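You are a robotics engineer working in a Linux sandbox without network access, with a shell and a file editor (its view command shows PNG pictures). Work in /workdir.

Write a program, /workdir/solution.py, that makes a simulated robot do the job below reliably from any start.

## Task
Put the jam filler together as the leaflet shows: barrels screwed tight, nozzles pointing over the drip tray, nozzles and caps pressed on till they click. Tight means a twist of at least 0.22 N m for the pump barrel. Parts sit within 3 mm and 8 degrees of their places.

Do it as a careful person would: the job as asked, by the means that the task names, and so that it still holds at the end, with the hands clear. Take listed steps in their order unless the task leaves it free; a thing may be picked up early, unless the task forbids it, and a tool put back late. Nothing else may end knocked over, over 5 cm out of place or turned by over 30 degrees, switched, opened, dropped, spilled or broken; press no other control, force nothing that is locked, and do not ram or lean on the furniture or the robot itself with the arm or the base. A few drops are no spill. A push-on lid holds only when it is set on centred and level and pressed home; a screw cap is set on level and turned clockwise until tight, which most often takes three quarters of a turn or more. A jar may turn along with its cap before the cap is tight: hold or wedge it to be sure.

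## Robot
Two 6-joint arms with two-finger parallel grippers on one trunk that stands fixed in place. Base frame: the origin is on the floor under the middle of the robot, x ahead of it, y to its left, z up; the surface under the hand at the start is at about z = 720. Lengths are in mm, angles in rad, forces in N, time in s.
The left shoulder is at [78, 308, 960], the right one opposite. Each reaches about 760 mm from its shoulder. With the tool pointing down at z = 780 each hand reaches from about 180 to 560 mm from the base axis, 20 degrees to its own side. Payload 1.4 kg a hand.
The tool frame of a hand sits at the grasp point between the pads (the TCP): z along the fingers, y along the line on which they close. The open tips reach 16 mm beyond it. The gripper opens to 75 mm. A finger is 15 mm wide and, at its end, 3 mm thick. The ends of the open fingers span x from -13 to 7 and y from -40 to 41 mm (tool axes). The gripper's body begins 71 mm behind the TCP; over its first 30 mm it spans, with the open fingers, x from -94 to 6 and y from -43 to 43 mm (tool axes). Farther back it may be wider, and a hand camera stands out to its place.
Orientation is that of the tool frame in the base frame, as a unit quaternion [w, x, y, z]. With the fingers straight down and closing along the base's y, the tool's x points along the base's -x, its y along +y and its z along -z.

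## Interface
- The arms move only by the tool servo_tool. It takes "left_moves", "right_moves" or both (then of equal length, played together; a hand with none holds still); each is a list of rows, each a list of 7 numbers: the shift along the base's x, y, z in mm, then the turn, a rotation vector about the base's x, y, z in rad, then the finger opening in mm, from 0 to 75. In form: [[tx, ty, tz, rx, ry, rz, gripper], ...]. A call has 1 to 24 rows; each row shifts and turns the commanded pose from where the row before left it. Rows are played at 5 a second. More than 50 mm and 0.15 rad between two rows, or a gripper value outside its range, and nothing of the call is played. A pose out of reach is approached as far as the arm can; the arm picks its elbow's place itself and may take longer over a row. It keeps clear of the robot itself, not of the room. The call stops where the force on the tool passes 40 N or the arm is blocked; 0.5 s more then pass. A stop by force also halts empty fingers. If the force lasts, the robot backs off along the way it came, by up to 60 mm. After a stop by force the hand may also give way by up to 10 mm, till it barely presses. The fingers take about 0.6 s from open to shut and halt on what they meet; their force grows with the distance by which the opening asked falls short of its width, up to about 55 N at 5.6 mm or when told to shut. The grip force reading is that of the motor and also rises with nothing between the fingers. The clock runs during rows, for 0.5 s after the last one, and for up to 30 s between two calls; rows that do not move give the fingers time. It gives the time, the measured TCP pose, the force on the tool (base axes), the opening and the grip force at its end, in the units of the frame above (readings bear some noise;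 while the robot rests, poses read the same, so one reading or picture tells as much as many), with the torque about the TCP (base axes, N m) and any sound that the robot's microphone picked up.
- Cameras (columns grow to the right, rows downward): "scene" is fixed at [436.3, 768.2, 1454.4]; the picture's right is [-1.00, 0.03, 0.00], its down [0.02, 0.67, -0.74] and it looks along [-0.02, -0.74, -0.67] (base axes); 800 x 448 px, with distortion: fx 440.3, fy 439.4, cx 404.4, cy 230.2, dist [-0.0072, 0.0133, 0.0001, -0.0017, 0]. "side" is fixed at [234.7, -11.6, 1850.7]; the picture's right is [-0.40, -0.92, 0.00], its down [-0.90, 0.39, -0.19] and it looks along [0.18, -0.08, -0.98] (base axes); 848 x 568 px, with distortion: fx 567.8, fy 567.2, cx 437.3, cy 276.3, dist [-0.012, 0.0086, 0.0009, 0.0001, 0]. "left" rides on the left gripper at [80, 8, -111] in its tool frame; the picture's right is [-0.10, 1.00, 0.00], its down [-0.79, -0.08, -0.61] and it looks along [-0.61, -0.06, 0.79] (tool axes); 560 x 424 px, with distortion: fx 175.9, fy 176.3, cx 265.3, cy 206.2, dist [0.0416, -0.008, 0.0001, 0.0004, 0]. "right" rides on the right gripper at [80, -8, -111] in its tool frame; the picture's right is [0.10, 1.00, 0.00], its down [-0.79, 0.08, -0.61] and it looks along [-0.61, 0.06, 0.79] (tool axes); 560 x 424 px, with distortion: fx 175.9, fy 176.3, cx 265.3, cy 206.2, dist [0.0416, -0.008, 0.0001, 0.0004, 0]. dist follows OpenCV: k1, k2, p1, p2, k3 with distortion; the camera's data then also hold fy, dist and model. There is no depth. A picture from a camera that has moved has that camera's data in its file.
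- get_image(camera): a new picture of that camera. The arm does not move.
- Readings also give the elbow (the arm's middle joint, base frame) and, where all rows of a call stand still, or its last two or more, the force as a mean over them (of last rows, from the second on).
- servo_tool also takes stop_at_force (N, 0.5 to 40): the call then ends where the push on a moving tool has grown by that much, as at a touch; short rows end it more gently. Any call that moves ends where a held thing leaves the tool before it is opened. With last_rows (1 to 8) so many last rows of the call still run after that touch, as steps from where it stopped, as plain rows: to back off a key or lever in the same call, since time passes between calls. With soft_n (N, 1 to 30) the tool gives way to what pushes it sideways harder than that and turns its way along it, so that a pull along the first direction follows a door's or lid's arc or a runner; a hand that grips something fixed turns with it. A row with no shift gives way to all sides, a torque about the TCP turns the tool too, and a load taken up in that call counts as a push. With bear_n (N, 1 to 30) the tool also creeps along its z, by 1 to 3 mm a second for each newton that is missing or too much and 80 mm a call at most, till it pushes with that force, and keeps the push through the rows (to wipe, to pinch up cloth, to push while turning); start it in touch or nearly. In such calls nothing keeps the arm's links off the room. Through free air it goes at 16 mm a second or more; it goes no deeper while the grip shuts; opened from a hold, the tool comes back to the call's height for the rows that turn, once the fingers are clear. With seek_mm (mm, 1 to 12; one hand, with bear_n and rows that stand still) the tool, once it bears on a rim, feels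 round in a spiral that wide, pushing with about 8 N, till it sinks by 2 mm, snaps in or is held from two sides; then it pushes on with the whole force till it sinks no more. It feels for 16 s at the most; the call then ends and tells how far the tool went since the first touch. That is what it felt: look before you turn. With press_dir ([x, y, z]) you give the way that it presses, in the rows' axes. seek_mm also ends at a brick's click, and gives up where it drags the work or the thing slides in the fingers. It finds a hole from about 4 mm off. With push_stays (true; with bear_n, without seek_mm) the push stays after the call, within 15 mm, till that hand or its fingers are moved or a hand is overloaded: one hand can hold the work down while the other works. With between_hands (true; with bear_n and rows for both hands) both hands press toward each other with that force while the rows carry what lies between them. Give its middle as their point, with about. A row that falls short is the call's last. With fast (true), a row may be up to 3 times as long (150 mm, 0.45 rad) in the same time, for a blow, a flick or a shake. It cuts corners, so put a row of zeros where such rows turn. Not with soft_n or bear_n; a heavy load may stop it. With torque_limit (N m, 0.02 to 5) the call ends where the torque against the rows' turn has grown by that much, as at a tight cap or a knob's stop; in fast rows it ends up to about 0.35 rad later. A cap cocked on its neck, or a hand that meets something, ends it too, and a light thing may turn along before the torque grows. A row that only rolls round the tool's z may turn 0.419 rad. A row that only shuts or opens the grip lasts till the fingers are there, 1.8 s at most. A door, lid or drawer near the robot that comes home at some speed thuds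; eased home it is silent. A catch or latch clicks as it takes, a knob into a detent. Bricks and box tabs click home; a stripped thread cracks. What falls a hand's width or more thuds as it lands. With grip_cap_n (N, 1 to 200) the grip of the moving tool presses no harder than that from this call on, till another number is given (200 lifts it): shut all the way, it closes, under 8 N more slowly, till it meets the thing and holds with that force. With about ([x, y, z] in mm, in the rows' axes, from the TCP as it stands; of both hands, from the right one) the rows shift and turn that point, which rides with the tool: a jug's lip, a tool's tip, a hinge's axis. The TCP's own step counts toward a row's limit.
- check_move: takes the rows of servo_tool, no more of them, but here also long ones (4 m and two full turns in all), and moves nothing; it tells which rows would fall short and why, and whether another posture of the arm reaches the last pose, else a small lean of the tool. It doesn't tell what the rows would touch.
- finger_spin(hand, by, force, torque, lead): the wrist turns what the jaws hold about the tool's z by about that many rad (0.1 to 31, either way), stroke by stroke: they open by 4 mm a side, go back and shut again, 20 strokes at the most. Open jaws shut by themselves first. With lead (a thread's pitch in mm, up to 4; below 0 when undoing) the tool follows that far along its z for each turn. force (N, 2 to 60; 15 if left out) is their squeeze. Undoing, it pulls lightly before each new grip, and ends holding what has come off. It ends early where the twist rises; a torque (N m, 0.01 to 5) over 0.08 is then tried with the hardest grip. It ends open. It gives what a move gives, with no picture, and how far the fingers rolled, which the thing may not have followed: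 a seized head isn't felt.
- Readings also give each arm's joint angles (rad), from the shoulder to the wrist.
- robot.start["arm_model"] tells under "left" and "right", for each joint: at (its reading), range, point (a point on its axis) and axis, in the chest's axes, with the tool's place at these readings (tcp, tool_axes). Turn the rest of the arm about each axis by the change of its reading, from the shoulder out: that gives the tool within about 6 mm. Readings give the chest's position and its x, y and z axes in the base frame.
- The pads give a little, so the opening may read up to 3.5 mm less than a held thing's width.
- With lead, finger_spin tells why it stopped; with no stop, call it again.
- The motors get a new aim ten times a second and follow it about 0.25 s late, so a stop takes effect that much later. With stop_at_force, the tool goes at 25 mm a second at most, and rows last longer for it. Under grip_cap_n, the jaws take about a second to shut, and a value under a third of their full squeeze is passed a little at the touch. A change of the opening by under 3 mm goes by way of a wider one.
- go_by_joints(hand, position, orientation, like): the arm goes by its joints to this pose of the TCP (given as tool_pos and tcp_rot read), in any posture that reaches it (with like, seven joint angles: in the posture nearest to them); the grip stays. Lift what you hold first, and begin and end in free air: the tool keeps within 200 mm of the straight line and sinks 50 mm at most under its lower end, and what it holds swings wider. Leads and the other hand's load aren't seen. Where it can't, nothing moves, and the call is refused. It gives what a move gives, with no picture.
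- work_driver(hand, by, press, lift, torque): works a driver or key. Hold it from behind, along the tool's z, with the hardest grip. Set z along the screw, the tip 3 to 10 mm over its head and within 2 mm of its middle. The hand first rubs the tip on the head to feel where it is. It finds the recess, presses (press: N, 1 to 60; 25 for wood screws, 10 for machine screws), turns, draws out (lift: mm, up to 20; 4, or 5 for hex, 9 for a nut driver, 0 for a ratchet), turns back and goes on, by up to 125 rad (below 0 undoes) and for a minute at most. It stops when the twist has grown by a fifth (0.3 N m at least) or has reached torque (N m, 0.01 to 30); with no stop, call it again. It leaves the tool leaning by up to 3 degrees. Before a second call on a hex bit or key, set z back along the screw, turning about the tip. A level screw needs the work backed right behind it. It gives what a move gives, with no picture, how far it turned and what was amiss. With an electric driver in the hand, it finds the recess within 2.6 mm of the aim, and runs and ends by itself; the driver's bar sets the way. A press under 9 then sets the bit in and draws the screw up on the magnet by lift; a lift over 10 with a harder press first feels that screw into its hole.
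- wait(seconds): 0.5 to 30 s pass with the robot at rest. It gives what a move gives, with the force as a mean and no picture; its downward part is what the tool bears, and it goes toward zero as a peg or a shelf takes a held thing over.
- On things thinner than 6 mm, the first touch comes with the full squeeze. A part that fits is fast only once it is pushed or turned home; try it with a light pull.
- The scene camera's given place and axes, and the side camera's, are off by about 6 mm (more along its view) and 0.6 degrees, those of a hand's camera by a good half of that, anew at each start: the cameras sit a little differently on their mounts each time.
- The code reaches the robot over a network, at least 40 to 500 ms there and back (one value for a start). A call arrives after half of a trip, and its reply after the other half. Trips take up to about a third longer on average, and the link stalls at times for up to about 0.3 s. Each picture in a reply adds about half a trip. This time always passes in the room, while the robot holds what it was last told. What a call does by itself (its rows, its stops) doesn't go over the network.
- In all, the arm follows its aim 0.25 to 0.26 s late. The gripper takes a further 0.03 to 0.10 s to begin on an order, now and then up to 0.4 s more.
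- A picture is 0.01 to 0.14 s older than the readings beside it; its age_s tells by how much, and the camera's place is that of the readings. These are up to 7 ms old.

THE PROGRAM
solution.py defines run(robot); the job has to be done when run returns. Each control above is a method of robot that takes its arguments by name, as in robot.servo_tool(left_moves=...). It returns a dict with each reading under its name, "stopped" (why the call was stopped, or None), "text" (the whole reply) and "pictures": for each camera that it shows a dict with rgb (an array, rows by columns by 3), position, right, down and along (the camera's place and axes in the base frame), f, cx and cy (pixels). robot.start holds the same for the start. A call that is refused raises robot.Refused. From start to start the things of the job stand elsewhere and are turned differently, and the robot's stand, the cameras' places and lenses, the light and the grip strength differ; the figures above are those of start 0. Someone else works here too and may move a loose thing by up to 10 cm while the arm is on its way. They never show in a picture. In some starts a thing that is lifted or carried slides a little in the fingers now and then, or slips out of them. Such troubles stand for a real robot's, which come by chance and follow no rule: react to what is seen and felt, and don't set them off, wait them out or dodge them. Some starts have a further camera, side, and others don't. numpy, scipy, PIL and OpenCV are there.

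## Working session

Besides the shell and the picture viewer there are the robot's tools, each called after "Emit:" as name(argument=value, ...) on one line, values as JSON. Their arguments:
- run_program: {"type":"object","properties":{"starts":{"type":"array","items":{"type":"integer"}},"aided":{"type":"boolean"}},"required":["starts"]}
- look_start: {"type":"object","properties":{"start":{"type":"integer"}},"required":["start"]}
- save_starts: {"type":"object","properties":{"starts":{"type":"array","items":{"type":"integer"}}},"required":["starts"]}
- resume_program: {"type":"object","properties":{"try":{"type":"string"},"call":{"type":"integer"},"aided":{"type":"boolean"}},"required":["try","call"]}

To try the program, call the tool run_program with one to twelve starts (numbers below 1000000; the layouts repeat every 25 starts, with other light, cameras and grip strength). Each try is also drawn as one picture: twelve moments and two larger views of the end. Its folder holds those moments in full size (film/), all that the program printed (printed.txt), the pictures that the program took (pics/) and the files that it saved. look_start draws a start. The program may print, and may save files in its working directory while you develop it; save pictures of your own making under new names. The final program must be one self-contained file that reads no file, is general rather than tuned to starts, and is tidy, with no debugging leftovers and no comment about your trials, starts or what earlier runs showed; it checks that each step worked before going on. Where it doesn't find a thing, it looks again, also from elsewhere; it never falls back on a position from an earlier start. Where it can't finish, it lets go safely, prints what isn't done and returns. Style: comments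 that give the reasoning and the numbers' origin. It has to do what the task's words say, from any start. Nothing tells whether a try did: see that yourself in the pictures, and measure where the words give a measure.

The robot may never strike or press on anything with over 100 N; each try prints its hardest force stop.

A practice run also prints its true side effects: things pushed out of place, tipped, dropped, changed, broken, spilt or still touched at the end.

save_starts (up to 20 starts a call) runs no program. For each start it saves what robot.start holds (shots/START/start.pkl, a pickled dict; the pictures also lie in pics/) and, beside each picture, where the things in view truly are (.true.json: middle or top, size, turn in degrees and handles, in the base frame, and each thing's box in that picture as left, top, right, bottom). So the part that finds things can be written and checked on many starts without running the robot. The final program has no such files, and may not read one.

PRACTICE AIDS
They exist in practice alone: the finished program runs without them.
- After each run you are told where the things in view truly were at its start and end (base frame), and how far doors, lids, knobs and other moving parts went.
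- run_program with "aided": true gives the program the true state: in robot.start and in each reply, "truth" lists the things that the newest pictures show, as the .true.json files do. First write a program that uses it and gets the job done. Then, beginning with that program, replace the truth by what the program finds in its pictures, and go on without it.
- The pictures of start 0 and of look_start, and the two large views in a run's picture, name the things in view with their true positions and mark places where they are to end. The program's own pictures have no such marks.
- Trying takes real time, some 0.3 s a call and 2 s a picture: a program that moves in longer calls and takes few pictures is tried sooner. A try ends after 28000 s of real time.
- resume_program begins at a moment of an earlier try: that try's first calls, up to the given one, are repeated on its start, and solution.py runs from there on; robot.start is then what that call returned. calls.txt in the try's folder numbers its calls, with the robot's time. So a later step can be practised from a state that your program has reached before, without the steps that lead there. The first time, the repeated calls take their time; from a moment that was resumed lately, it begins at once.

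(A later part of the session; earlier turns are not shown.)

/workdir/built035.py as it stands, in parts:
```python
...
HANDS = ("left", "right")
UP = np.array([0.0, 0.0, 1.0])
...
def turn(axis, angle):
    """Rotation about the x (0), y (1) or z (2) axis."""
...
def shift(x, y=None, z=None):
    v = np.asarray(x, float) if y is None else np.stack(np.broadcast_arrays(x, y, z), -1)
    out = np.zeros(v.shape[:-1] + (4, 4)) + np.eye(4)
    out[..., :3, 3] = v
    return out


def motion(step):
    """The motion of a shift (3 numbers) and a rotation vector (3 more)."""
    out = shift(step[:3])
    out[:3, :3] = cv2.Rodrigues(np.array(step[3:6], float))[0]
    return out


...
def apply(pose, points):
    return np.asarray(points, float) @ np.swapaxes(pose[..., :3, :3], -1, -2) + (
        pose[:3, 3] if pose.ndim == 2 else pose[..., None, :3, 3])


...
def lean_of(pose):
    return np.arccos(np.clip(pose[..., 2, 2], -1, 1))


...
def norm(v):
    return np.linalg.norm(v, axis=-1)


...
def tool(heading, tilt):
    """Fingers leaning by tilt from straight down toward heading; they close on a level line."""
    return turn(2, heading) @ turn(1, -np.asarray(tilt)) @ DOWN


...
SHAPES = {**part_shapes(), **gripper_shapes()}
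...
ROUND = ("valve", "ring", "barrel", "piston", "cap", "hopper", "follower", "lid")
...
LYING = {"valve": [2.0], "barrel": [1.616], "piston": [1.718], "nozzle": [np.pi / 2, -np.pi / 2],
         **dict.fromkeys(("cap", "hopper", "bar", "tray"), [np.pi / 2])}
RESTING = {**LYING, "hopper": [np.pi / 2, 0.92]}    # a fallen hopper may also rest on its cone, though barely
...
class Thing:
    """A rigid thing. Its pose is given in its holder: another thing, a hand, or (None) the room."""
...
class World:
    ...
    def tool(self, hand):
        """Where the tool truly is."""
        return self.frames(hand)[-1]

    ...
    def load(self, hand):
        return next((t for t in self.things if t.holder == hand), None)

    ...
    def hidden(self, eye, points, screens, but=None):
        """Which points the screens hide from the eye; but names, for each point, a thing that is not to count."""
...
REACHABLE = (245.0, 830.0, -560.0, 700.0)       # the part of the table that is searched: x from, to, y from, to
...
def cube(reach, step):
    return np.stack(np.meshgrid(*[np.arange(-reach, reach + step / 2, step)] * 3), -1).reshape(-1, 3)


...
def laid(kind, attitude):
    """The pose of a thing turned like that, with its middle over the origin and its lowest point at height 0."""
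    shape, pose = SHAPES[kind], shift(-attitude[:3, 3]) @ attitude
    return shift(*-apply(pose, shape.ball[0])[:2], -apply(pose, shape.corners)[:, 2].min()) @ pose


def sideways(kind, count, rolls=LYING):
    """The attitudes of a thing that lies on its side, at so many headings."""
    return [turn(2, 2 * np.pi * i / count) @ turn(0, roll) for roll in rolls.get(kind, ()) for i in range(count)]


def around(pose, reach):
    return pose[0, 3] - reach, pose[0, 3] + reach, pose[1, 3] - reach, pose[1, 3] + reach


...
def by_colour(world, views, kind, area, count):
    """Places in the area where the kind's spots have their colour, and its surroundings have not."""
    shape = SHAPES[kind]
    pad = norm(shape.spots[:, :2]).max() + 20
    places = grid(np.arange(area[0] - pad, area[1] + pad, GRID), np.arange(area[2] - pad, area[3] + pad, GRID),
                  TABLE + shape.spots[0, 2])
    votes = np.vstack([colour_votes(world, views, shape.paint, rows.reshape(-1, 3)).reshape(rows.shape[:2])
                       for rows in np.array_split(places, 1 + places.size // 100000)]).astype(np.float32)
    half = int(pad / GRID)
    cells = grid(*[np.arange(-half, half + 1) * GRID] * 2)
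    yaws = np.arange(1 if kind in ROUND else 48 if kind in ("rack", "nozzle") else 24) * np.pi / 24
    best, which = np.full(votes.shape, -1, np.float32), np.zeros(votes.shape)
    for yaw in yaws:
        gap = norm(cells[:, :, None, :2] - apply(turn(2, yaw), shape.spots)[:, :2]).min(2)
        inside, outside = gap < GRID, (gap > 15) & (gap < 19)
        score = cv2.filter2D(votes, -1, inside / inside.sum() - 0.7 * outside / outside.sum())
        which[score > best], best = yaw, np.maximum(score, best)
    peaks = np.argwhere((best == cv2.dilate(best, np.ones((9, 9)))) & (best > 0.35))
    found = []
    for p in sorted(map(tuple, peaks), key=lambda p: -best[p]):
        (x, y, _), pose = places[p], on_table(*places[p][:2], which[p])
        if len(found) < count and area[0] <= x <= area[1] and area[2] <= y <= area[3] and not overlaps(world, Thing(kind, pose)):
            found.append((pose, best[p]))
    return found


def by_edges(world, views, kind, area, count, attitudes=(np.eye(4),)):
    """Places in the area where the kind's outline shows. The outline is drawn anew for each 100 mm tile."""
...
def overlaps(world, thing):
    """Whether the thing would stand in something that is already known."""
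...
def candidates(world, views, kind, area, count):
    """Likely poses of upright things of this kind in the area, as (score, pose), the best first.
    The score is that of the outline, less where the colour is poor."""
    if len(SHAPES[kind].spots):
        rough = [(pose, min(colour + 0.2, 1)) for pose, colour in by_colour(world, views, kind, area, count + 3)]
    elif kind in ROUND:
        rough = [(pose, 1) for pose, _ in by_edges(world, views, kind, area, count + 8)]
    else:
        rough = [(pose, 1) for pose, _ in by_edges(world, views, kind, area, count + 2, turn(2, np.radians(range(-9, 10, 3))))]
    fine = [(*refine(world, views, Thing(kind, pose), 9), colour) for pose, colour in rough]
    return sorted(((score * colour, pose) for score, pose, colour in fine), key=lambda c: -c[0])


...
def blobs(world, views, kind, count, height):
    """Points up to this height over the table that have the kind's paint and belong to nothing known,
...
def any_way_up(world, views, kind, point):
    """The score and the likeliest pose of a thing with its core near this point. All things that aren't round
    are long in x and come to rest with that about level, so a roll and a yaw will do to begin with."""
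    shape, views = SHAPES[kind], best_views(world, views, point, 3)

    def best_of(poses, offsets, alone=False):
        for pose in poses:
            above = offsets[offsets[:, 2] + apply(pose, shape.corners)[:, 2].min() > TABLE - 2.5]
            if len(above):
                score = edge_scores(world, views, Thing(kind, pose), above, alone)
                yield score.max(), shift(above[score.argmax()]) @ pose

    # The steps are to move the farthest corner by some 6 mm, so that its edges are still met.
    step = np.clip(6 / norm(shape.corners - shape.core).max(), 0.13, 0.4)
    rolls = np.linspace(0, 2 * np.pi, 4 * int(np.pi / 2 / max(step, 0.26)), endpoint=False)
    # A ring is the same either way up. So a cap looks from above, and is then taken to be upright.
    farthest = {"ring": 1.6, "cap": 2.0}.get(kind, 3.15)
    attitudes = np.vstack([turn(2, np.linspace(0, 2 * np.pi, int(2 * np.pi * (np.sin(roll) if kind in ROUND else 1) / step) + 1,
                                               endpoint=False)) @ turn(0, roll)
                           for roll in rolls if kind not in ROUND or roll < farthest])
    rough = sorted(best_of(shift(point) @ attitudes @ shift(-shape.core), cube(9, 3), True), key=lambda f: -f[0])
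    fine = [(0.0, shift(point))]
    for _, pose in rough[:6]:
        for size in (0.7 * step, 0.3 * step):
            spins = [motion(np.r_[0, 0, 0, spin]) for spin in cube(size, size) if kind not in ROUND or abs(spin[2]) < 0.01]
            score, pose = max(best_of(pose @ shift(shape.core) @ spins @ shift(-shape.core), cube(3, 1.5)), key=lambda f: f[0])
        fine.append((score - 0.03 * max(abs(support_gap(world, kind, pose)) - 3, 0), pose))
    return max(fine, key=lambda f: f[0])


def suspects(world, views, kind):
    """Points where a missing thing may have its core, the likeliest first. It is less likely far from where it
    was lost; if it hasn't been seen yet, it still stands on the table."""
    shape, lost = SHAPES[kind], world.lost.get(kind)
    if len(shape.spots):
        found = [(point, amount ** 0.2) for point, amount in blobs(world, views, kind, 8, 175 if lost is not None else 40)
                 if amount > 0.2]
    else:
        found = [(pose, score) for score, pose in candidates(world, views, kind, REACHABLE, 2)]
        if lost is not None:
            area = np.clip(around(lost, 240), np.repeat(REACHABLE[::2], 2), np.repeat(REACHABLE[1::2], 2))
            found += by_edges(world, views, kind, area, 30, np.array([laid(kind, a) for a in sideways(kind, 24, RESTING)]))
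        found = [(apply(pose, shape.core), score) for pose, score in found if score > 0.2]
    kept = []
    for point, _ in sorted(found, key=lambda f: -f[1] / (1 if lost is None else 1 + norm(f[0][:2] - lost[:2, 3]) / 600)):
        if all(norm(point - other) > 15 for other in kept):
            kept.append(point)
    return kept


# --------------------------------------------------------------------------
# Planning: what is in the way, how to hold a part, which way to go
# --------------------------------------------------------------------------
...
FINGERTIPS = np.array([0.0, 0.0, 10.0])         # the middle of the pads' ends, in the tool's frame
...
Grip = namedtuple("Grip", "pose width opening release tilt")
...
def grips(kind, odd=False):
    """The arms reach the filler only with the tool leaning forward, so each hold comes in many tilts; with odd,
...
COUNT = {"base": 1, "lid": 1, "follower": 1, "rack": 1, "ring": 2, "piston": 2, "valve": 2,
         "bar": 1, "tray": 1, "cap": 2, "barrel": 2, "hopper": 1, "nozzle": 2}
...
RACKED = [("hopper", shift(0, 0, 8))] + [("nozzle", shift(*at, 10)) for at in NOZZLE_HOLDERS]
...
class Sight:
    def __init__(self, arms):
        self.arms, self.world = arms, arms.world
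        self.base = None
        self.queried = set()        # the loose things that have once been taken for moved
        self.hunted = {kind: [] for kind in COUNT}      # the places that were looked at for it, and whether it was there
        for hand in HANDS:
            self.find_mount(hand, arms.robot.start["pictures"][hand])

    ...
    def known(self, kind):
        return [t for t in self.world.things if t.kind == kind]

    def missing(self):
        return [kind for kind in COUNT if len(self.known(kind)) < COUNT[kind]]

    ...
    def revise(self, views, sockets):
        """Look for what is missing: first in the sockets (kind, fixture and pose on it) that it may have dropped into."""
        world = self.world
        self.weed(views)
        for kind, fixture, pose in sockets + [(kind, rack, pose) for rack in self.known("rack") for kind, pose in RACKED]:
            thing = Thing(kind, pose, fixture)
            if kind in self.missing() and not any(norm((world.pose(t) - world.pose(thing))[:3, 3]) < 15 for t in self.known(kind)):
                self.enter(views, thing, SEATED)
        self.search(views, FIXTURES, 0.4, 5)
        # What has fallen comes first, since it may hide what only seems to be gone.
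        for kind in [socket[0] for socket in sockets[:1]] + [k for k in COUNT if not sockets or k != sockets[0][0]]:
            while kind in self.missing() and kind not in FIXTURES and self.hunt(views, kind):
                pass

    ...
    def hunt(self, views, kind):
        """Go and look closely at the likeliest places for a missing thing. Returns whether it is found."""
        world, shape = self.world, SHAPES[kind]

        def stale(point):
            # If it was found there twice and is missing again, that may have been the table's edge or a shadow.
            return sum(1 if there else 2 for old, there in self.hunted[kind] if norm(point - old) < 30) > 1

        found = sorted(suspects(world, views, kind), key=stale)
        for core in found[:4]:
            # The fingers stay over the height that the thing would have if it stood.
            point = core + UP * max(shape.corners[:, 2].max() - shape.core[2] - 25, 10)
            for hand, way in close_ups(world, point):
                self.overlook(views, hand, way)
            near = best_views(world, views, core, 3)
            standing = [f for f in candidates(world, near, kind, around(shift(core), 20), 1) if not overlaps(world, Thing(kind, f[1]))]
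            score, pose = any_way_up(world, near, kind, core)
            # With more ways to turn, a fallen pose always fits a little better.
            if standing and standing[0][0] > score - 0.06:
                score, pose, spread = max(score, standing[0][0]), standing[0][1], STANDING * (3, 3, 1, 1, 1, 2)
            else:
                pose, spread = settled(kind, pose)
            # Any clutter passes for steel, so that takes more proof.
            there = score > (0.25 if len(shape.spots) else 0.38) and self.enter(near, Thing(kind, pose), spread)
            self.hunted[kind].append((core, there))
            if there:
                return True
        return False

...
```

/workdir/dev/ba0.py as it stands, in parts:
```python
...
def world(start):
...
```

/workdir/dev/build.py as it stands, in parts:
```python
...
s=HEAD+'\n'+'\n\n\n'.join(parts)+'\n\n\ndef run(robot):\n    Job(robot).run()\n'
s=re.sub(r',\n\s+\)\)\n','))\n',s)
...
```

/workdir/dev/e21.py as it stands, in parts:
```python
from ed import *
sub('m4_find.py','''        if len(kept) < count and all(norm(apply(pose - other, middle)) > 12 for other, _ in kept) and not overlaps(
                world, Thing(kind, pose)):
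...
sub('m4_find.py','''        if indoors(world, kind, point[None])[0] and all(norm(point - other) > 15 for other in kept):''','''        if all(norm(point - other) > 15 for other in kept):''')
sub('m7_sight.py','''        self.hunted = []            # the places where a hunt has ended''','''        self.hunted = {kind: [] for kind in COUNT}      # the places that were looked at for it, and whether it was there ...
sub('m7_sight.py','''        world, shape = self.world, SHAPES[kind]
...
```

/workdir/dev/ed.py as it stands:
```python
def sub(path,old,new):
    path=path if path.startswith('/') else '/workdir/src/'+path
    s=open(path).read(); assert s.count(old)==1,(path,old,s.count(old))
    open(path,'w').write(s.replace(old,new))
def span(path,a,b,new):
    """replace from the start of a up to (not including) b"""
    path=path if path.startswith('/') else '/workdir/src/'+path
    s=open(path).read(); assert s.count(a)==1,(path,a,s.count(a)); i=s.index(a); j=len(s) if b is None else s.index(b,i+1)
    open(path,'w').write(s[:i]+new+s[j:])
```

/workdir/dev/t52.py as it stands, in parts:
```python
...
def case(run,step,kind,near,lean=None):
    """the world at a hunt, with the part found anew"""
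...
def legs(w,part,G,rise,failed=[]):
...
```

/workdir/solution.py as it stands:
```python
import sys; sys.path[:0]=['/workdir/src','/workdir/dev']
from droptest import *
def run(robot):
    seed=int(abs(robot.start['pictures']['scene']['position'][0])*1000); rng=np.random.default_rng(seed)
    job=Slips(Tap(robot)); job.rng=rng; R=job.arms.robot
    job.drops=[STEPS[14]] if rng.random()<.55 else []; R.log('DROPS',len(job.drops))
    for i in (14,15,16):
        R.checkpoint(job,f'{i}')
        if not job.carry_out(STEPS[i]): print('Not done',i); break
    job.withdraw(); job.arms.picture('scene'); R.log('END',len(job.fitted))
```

```bash
cd /workdir/src; sed -n 272,277p m3_world.py; sed -n 421,428p m3_world.py; sed -n 105,111p m5_plan.py; sed -n 132,136p m5_plan.py; sed -n 163,166p m5_plan.py; sed -n 338,346p m5_plan.py
```

```text
        cross = tied @ self.cov
        if item.slot is None:
            item.slot = np.arange(6) + len(self.cov)
            self.cov, cross, tied = np.pad(self.cov, (0, 6)), np.pad(cross, ((0, 0), (0, 6))), np.pad(tied, ((0, 0), (0, 6)))
            self.posed.append(item)
        self.cov[item.slot], self.cov[:, item.slot] = cross, cross.T
    def aim(self, view):
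        """A hand's camera may look several degrees off at first, too far for the edges to be matched:
        try turns of it, keep the one that puts the most spots on their colours, and feed it to the filter."""
        spots = {paint: np.vstack([np.zeros((0, 3))] + [apply(self.pose(t), t.shape.spots) for t in self.things
                                                       if t.shape.paint == paint and t.holder not in HANDS and t.kind != "rack"])
                 for paint in (RED, GREEN, BLUE)}
        eye, best = view.pose[:3, 3], np.zeros(3)
        for degrees, count, blur in ((1.5, 6, 2.5), (0.5, 3, 1.0)):
    """The hopper is wider than the jaws, so it is pinched by its wall (2.5 mm thick, out to a radius of 45, up to 118):
    27 mm deep, or as deep as the finger spans no more than 40 mm of the rim. The flat pad meets the round wall
    at both ends of that chord, so the chord is centred, and its sagitta adds to the width."""
    levels, backs, _ = np.array(FINGER[::-1], float).T
    outline = apply(tool(0, tilt), np.array([(x, 0, z) for z in range(-50, 17) for x in (7, np.interp(z, levels, backs))]))
    tip = outline[:, 2].min()
    for depth in range(27, 14, -1):
            if not odd or SHAPES[kind].distance(apply(pose, gripper)).min() > -1.5:
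                out.append(Grip(pose, width, min(width + 19, 75), width + 9, tilt))
    if odd and kind == "cap":       # and by its ends
        out += [Grip(shift(0, 0, 10.7) @ turn(0, side) @ shift(-FINGERTIPS), 21.5, 40, 30, side) for side in (-1.571, 1.571)]
    return out
            self.q[:, able], room = world.joints_for(hand, self.poses[:, able])
            room, q = room.min(0), self.q[0, able]
            room = np.minimum(room, room * np.sin(q[:, 4]))     # with the wrist far aside, the joints turn more than the tool
            self.costs[able] = np.where(room > spare - slack / 100, 3 * np.clip(1 - room / 0.3, 0, None) ** 2
    for hand in HANDS:
        away = point - shoulder(hand)
        for side in (-0.8, 0, 0.8):
            pose = tool(np.arctan2(away[1], away[0]) + side, np.clip((norm(away[:2]) - 380) / 450, 0, 0.65))
            pose = overhead(world, hand, shift(point) @ pose @ shift(-15, 0, -75), world.load(hand))
            eye = (pose @ world.mount[hand])[:3, 3]
            ways.append((norm(eye - point) + 300 * world.hidden(eye, point[None] - 15 * UP, world.things)[0], hand, pose))
    return [way[1:] for way in sorted(ways, key=lambda w: w[0])[:2]]
```

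```bash
cd /workdir/dev; cat > e22.py <<'EOF'
from ed import *
sub('m3_world.py','''            self.cov, cross, tied = np.pad(self.cov, (0, 6)), np.pad(cross, ((0, 0), (0, 6))), np.pad(tied, ((0, 0), (0, 6)))
''','''            self.cov = np.pad(self.cov, (0, 6))
            cross, tied = np.pad(cross, ((0, 0), (0, 6))), np.pad(tied, ((0, 0), (0, 6)))
''')
sub('m3_world.py','''        spots = {paint: np.vstack([np.zeros((0, 3))] + [apply(self.pose(t), t.shape.spots) for t in self.things
                                                       if t.shape.paint == paint and t.holder not in HANDS and t.kind != "rack"])
''','''        about = [t for t in self.things if t.holder not in HANDS and t.kind != "rack"]
        spots = {paint: np.vstack([np.zeros((0, 3))]
                                  + [apply(self.pose(t), t.shape.spots) for t in about if t.shape.paint == paint])
''')
sub('m4_find.py','''        if len(found) < count and area[0] <= x <= area[1] and area[2] <= y <= area[3] and not overlaps(world, Thing(kind, pose)):
''','''        within = area[0] <= x <= area[1] and area[2] <= y <= area[3]
        if len(found) < count and within and not overlaps(world, Thing(kind, pose)):
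''')
sub('m4_find.py','''        rough = [(pose, 1) for pose, _ in by_edges(world, views, kind, area, count + 2, turn(2, np.radians(range(-9, 10, 3))))]
''','''        attitudes = turn(2, np.radians(range(-9, 10, 3)))       # the base faces the robot, within some degrees
        rough = [(pose, 1) for pose, _ in by_edges(world, views, kind, area, count + 2, attitudes)]
''')
span('m4_find.py','    attitudes = np.vstack([turn(2, np.linspace(0, 2 * np.pi, int(2','    rough = sorted(best_of(shift(point) @ attitudes','''    attitudes = np.vstack([headings(int(2 * np.pi * (np.sin(roll) if kind in ROUND else 1) / step) + 1) @ turn(0, roll)
                           for roll in rolls if kind not in ROUND or roll < farthest])
''')
sub('m4_find.py','''def sideways(kind, count, rolls=LYING):
    """The attitudes of a thing that lies on its side, at so many headings."""
    return [turn(2, 2 * np.pi * i / count) @ turn(0, roll) for roll in rolls.get(kind, ()) for i in range(count)]''',
'''def headings(count):
    return turn(2, np.linspace(0, 2 * np.pi, count, endpoint=False))


def sideways(kind, count, rolls=LYING):
    """The attitudes of a thing that lies on its side, at so many headings."""
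    return [heading @ turn(0, roll) for roll in rolls.get(kind, ()) for heading in headings(count)]''')
sub('m4_find.py','''            spins = [motion(np.r_[0, 0, 0, spin]) for spin in cube(size, size) if kind not in ROUND or abs(spin[2]) < 0.01]
            score, pose = max(best_of(pose @ shift(shape.core) @ spins @ shift(-shape.core), cube(3, 1.5)), key=lambda f: f[0])
''','''            spins = [motion(np.r_[0, 0, 0, s]) for s in cube(size, size) if kind not in ROUND or abs(s[2]) < 0.01]
            spun = pose @ shift(shape.core) @ spins @ shift(-shape.core)
            score, pose = max(best_of(spun, cube(3, 1.5)), key=lambda f: f[0])
''')
span('m4_find.py','    shape, lost = SHAPES[kind], world.lost.get(kind)\n',None,'''    shape, lost = SHAPES[kind], world.lost.get(kind)
    if len(shape.spots):
        painted = blobs(world, views, kind, 8, 40 if lost is None else 175)
        found = [(point, amount ** 0.2) for point, amount in painted if amount > 0.2]
    else:
        found = [(pose, score) for score, pose in candidates(world, views, kind, REACHABLE, 2)]
        if lost is not None:
            area = np.clip(around(lost, 240), np.repeat(REACHABLE[::2], 2), np.repeat(REACHABLE[1::2], 2))
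            fallen = np.array([laid(kind, attitude) for attitude in sideways(kind, 24, RESTING)])
            found += by_edges(world, views, kind, area, 30, fallen)
        found = [(apply(pose, shape.core), score) for pose, score in found if score > 0.2]
    if lost is not None:
        found = [(point, score / (1 + norm(point[:2] - lost[:2, 3]) / 600)) for point, score in found]
    kept = []
    for point, _ in sorted(found, key=lambda f: -f[1]):
        if all(norm(point - other) > 15 for other in kept):
            kept.append(point)
    return kept
''')
sub('m5_plan.py','''    outline = apply(tool(0, tilt), np.array([(x, 0, z) for z in range(-50, 17) for x in (7, np.interp(z, levels, backs))]))
''','''    outline = apply(tool(0, tilt), [(x, 0, z) for z in range(-50, 17) for x in (7, np.interp(z, levels, backs))])
''')
sub('m5_plan.py','''        out += [Grip(shift(0, 0, 10.7) @ turn(0, side) @ shift(-FINGERTIPS), 21.5, 40, 30, side) for side in (-1.571, 1.571)]
''','''        out += [Grip(shift(0, 0, 10.7) @ turn(0, side) @ shift(-FINGERTIPS), 21.5, 40, 30, side)
                for side in (-np.pi / 2, np.pi / 2)]
''')
sub('m5_plan.py','''            room = np.minimum(room, room * np.sin(q[:, 4]))     # with the wrist far aside, the joints turn more than the tool
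''','''            # With the wrist far aside, the joints turn more than the tool.
            room = np.minimum(room, room * np.sin(q[:, 4]))
''')
sub('m5_plan.py','''            ways.append((norm(eye - point) + 300 * world.hidden(eye, point[None] - 15 * UP, world.things)[0], hand, pose))
''','''            hidden = world.hidden(eye, point[None] - 15 * UP, world.things)[0]
            ways.append((norm(eye - point) + 300 * hidden, hand, pose))
''')
sub('m7_sight.py','''        self.hunted = {kind: [] for kind in COUNT}      # the places that were looked at for it, and whether it was there''',
'''        self.hunted = {kind: [] for kind in COUNT}      # where each was looked for, and whether it was there''')
sub('m7_sight.py','''        """Look for what is missing: first in the sockets (kind, fixture and pose on it) that it may have dropped into."""''',
'''        """Look for what is missing: first in the sockets (kind, fixture, pose on it) that it may have dropped into."""''')
sub('m7_sight.py','''        for kind, fixture, pose in sockets + [(kind, rack, pose) for rack in self.known("rack") for kind, pose in RACKED]:
            thing = Thing(kind, pose, fixture)
            if kind in self.missing() and not any(norm((world.pose(t) - world.pose(thing))[:3, 3]) < 15 for t in self.known(kind)):
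''','''        holders = [(kind, rack, pose) for rack in self.known("rack") for kind, pose in RACKED]
        for kind, fixture, pose in sockets + holders:
            thing = Thing(kind, pose, fixture)
            taken = any(norm((world.pose(t) - world.pose(thing))[:3, 3]) < 15 for t in self.known(kind))
            if kind in self.missing() and not taken:
''')
sub('m7_sight.py','''            standing = [f for f in candidates(world, near, kind, around(shift(core), 20), 1) if not overlaps(world, Thing(kind, f[1]))]
''','''            standing = [f for f in candidates(world, near, kind, around(shift(core), 20), 1)
                        if not overlaps(world, Thing(kind, f[1]))]
''')
EOF
python e22.py; python build.py /workdir/built035.py; python lint.py /workdir/built035.py | grep -v "unused local"; awk 'length>120' /workdir/built035.py
export OMP_NUM_THREADS=1 OPENBLAS_NUM_THREADS=1; cat > t66.py <<'EOF'
from t52 import *
for r,s,k in(('027_start182',11,'bar'),('027_start184',9,'piston'),('027_start178',2,'nozzle')):
    w,part,G,rise=case(r,s,k,None); print(r,k,part.pose[:3,3].round(),'lean %.0f'%np.degrees(lean_of(part.pose)),legs(w,part,G,rise),flush=True)
for f in sorted(glob.glob('/workdir/runs/031*/hunt_*_0.pkl'))[:6]:
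    w,views,truth,kind,core=pickle.load(open(f,'rb'))
    for t in w.things: t.shape=SHAPES[t.kind]
    for v in views: v.image=v.image.astype(np.float32)
    print(f,[p.round().tolist() for p in suspects(w,views,kind)[:2]],[t['centre'] for t in truth if NAME.get(t['name'])==kind])
print(len(grips('cap',True)),len(grips('hopper')))
EOF
(python t66.py > /tmp/a.txt 2>&1 & python t65.py 034_start313/hunt_4 > /tmp/b.txt 2>&1; wait); cat /tmp/a.txt /tmp/b.txt
```

```text
2539 lines; longest 120
unused globals ['run']
unused methods [] unused attrs []
unknown []
027_start182 bar [294. -86. 732.] lean 97 l t110 w62 c7 >90 | l t60 w62 c2 0s
027_start184 piston [646. -34. 738.] lean 98 r t-100 w14 c15 >98 | r t60 w14 c5 3s
027_start178 nozzle [ 551. -253.  764.] lean 170 r t-120 w10 c8 >90 | r t50 w20 c3 1s
/workdir/runs/031_start225/hunt_36_tray_0.pkl [[367.0, -495.0, 744.0], [361.0, -453.0, 820.0]] [[375.0, -509.0, 729.0]]
/workdir/runs/031_start228/hunt_203_ring_0.pkl [[515.0, 152.0, 729.0], [399.0, 587.0, 759.0]] [[635.0, 290.0, 724.0], [511.0, 158.0, 724.0]]
/workdir/runs/031_start228/hunt_607_bar_0.pkl [[364.0, 21.0, 741.0], [372.0, -2.0, 770.0]] [[359.0, 26.0, 732.0]]
/workdir/runs/031_start229/hunt_573_bar_0.pkl [[341.0, -129.0, 740.0], [393.0, 544.0, 760.0]] [[342.0, -131.0, 732.0]]
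/workdir/runs/031_start231/hunt_42_tray_0.pkl [[401.0, -268.0, 756.0], [375.0, -282.0, 850.0]] [[411.0, -268.0, 729.0]]
/workdir/runs/031_start235/hunt_592_cap_0.pkl [[439.0, 254.0, 731.0], [434.0, 253.0, 749.0]] [[444.0, 257.0, 731.0], [374.0, -336.0, 731.0]]
46 36
034_start313 hunt_49_hopper_0.pkl 4 [ 560. -245.  772.] lost [ 530. -140.  821.] [7, 32, 24, 258, 234, 27, 79, 225, 69, 237, 47, 225] 31 36s
```

```bash
cd /workdir; cp built035.py solution.py; cp -r src src035
```

```text
(no output)
```

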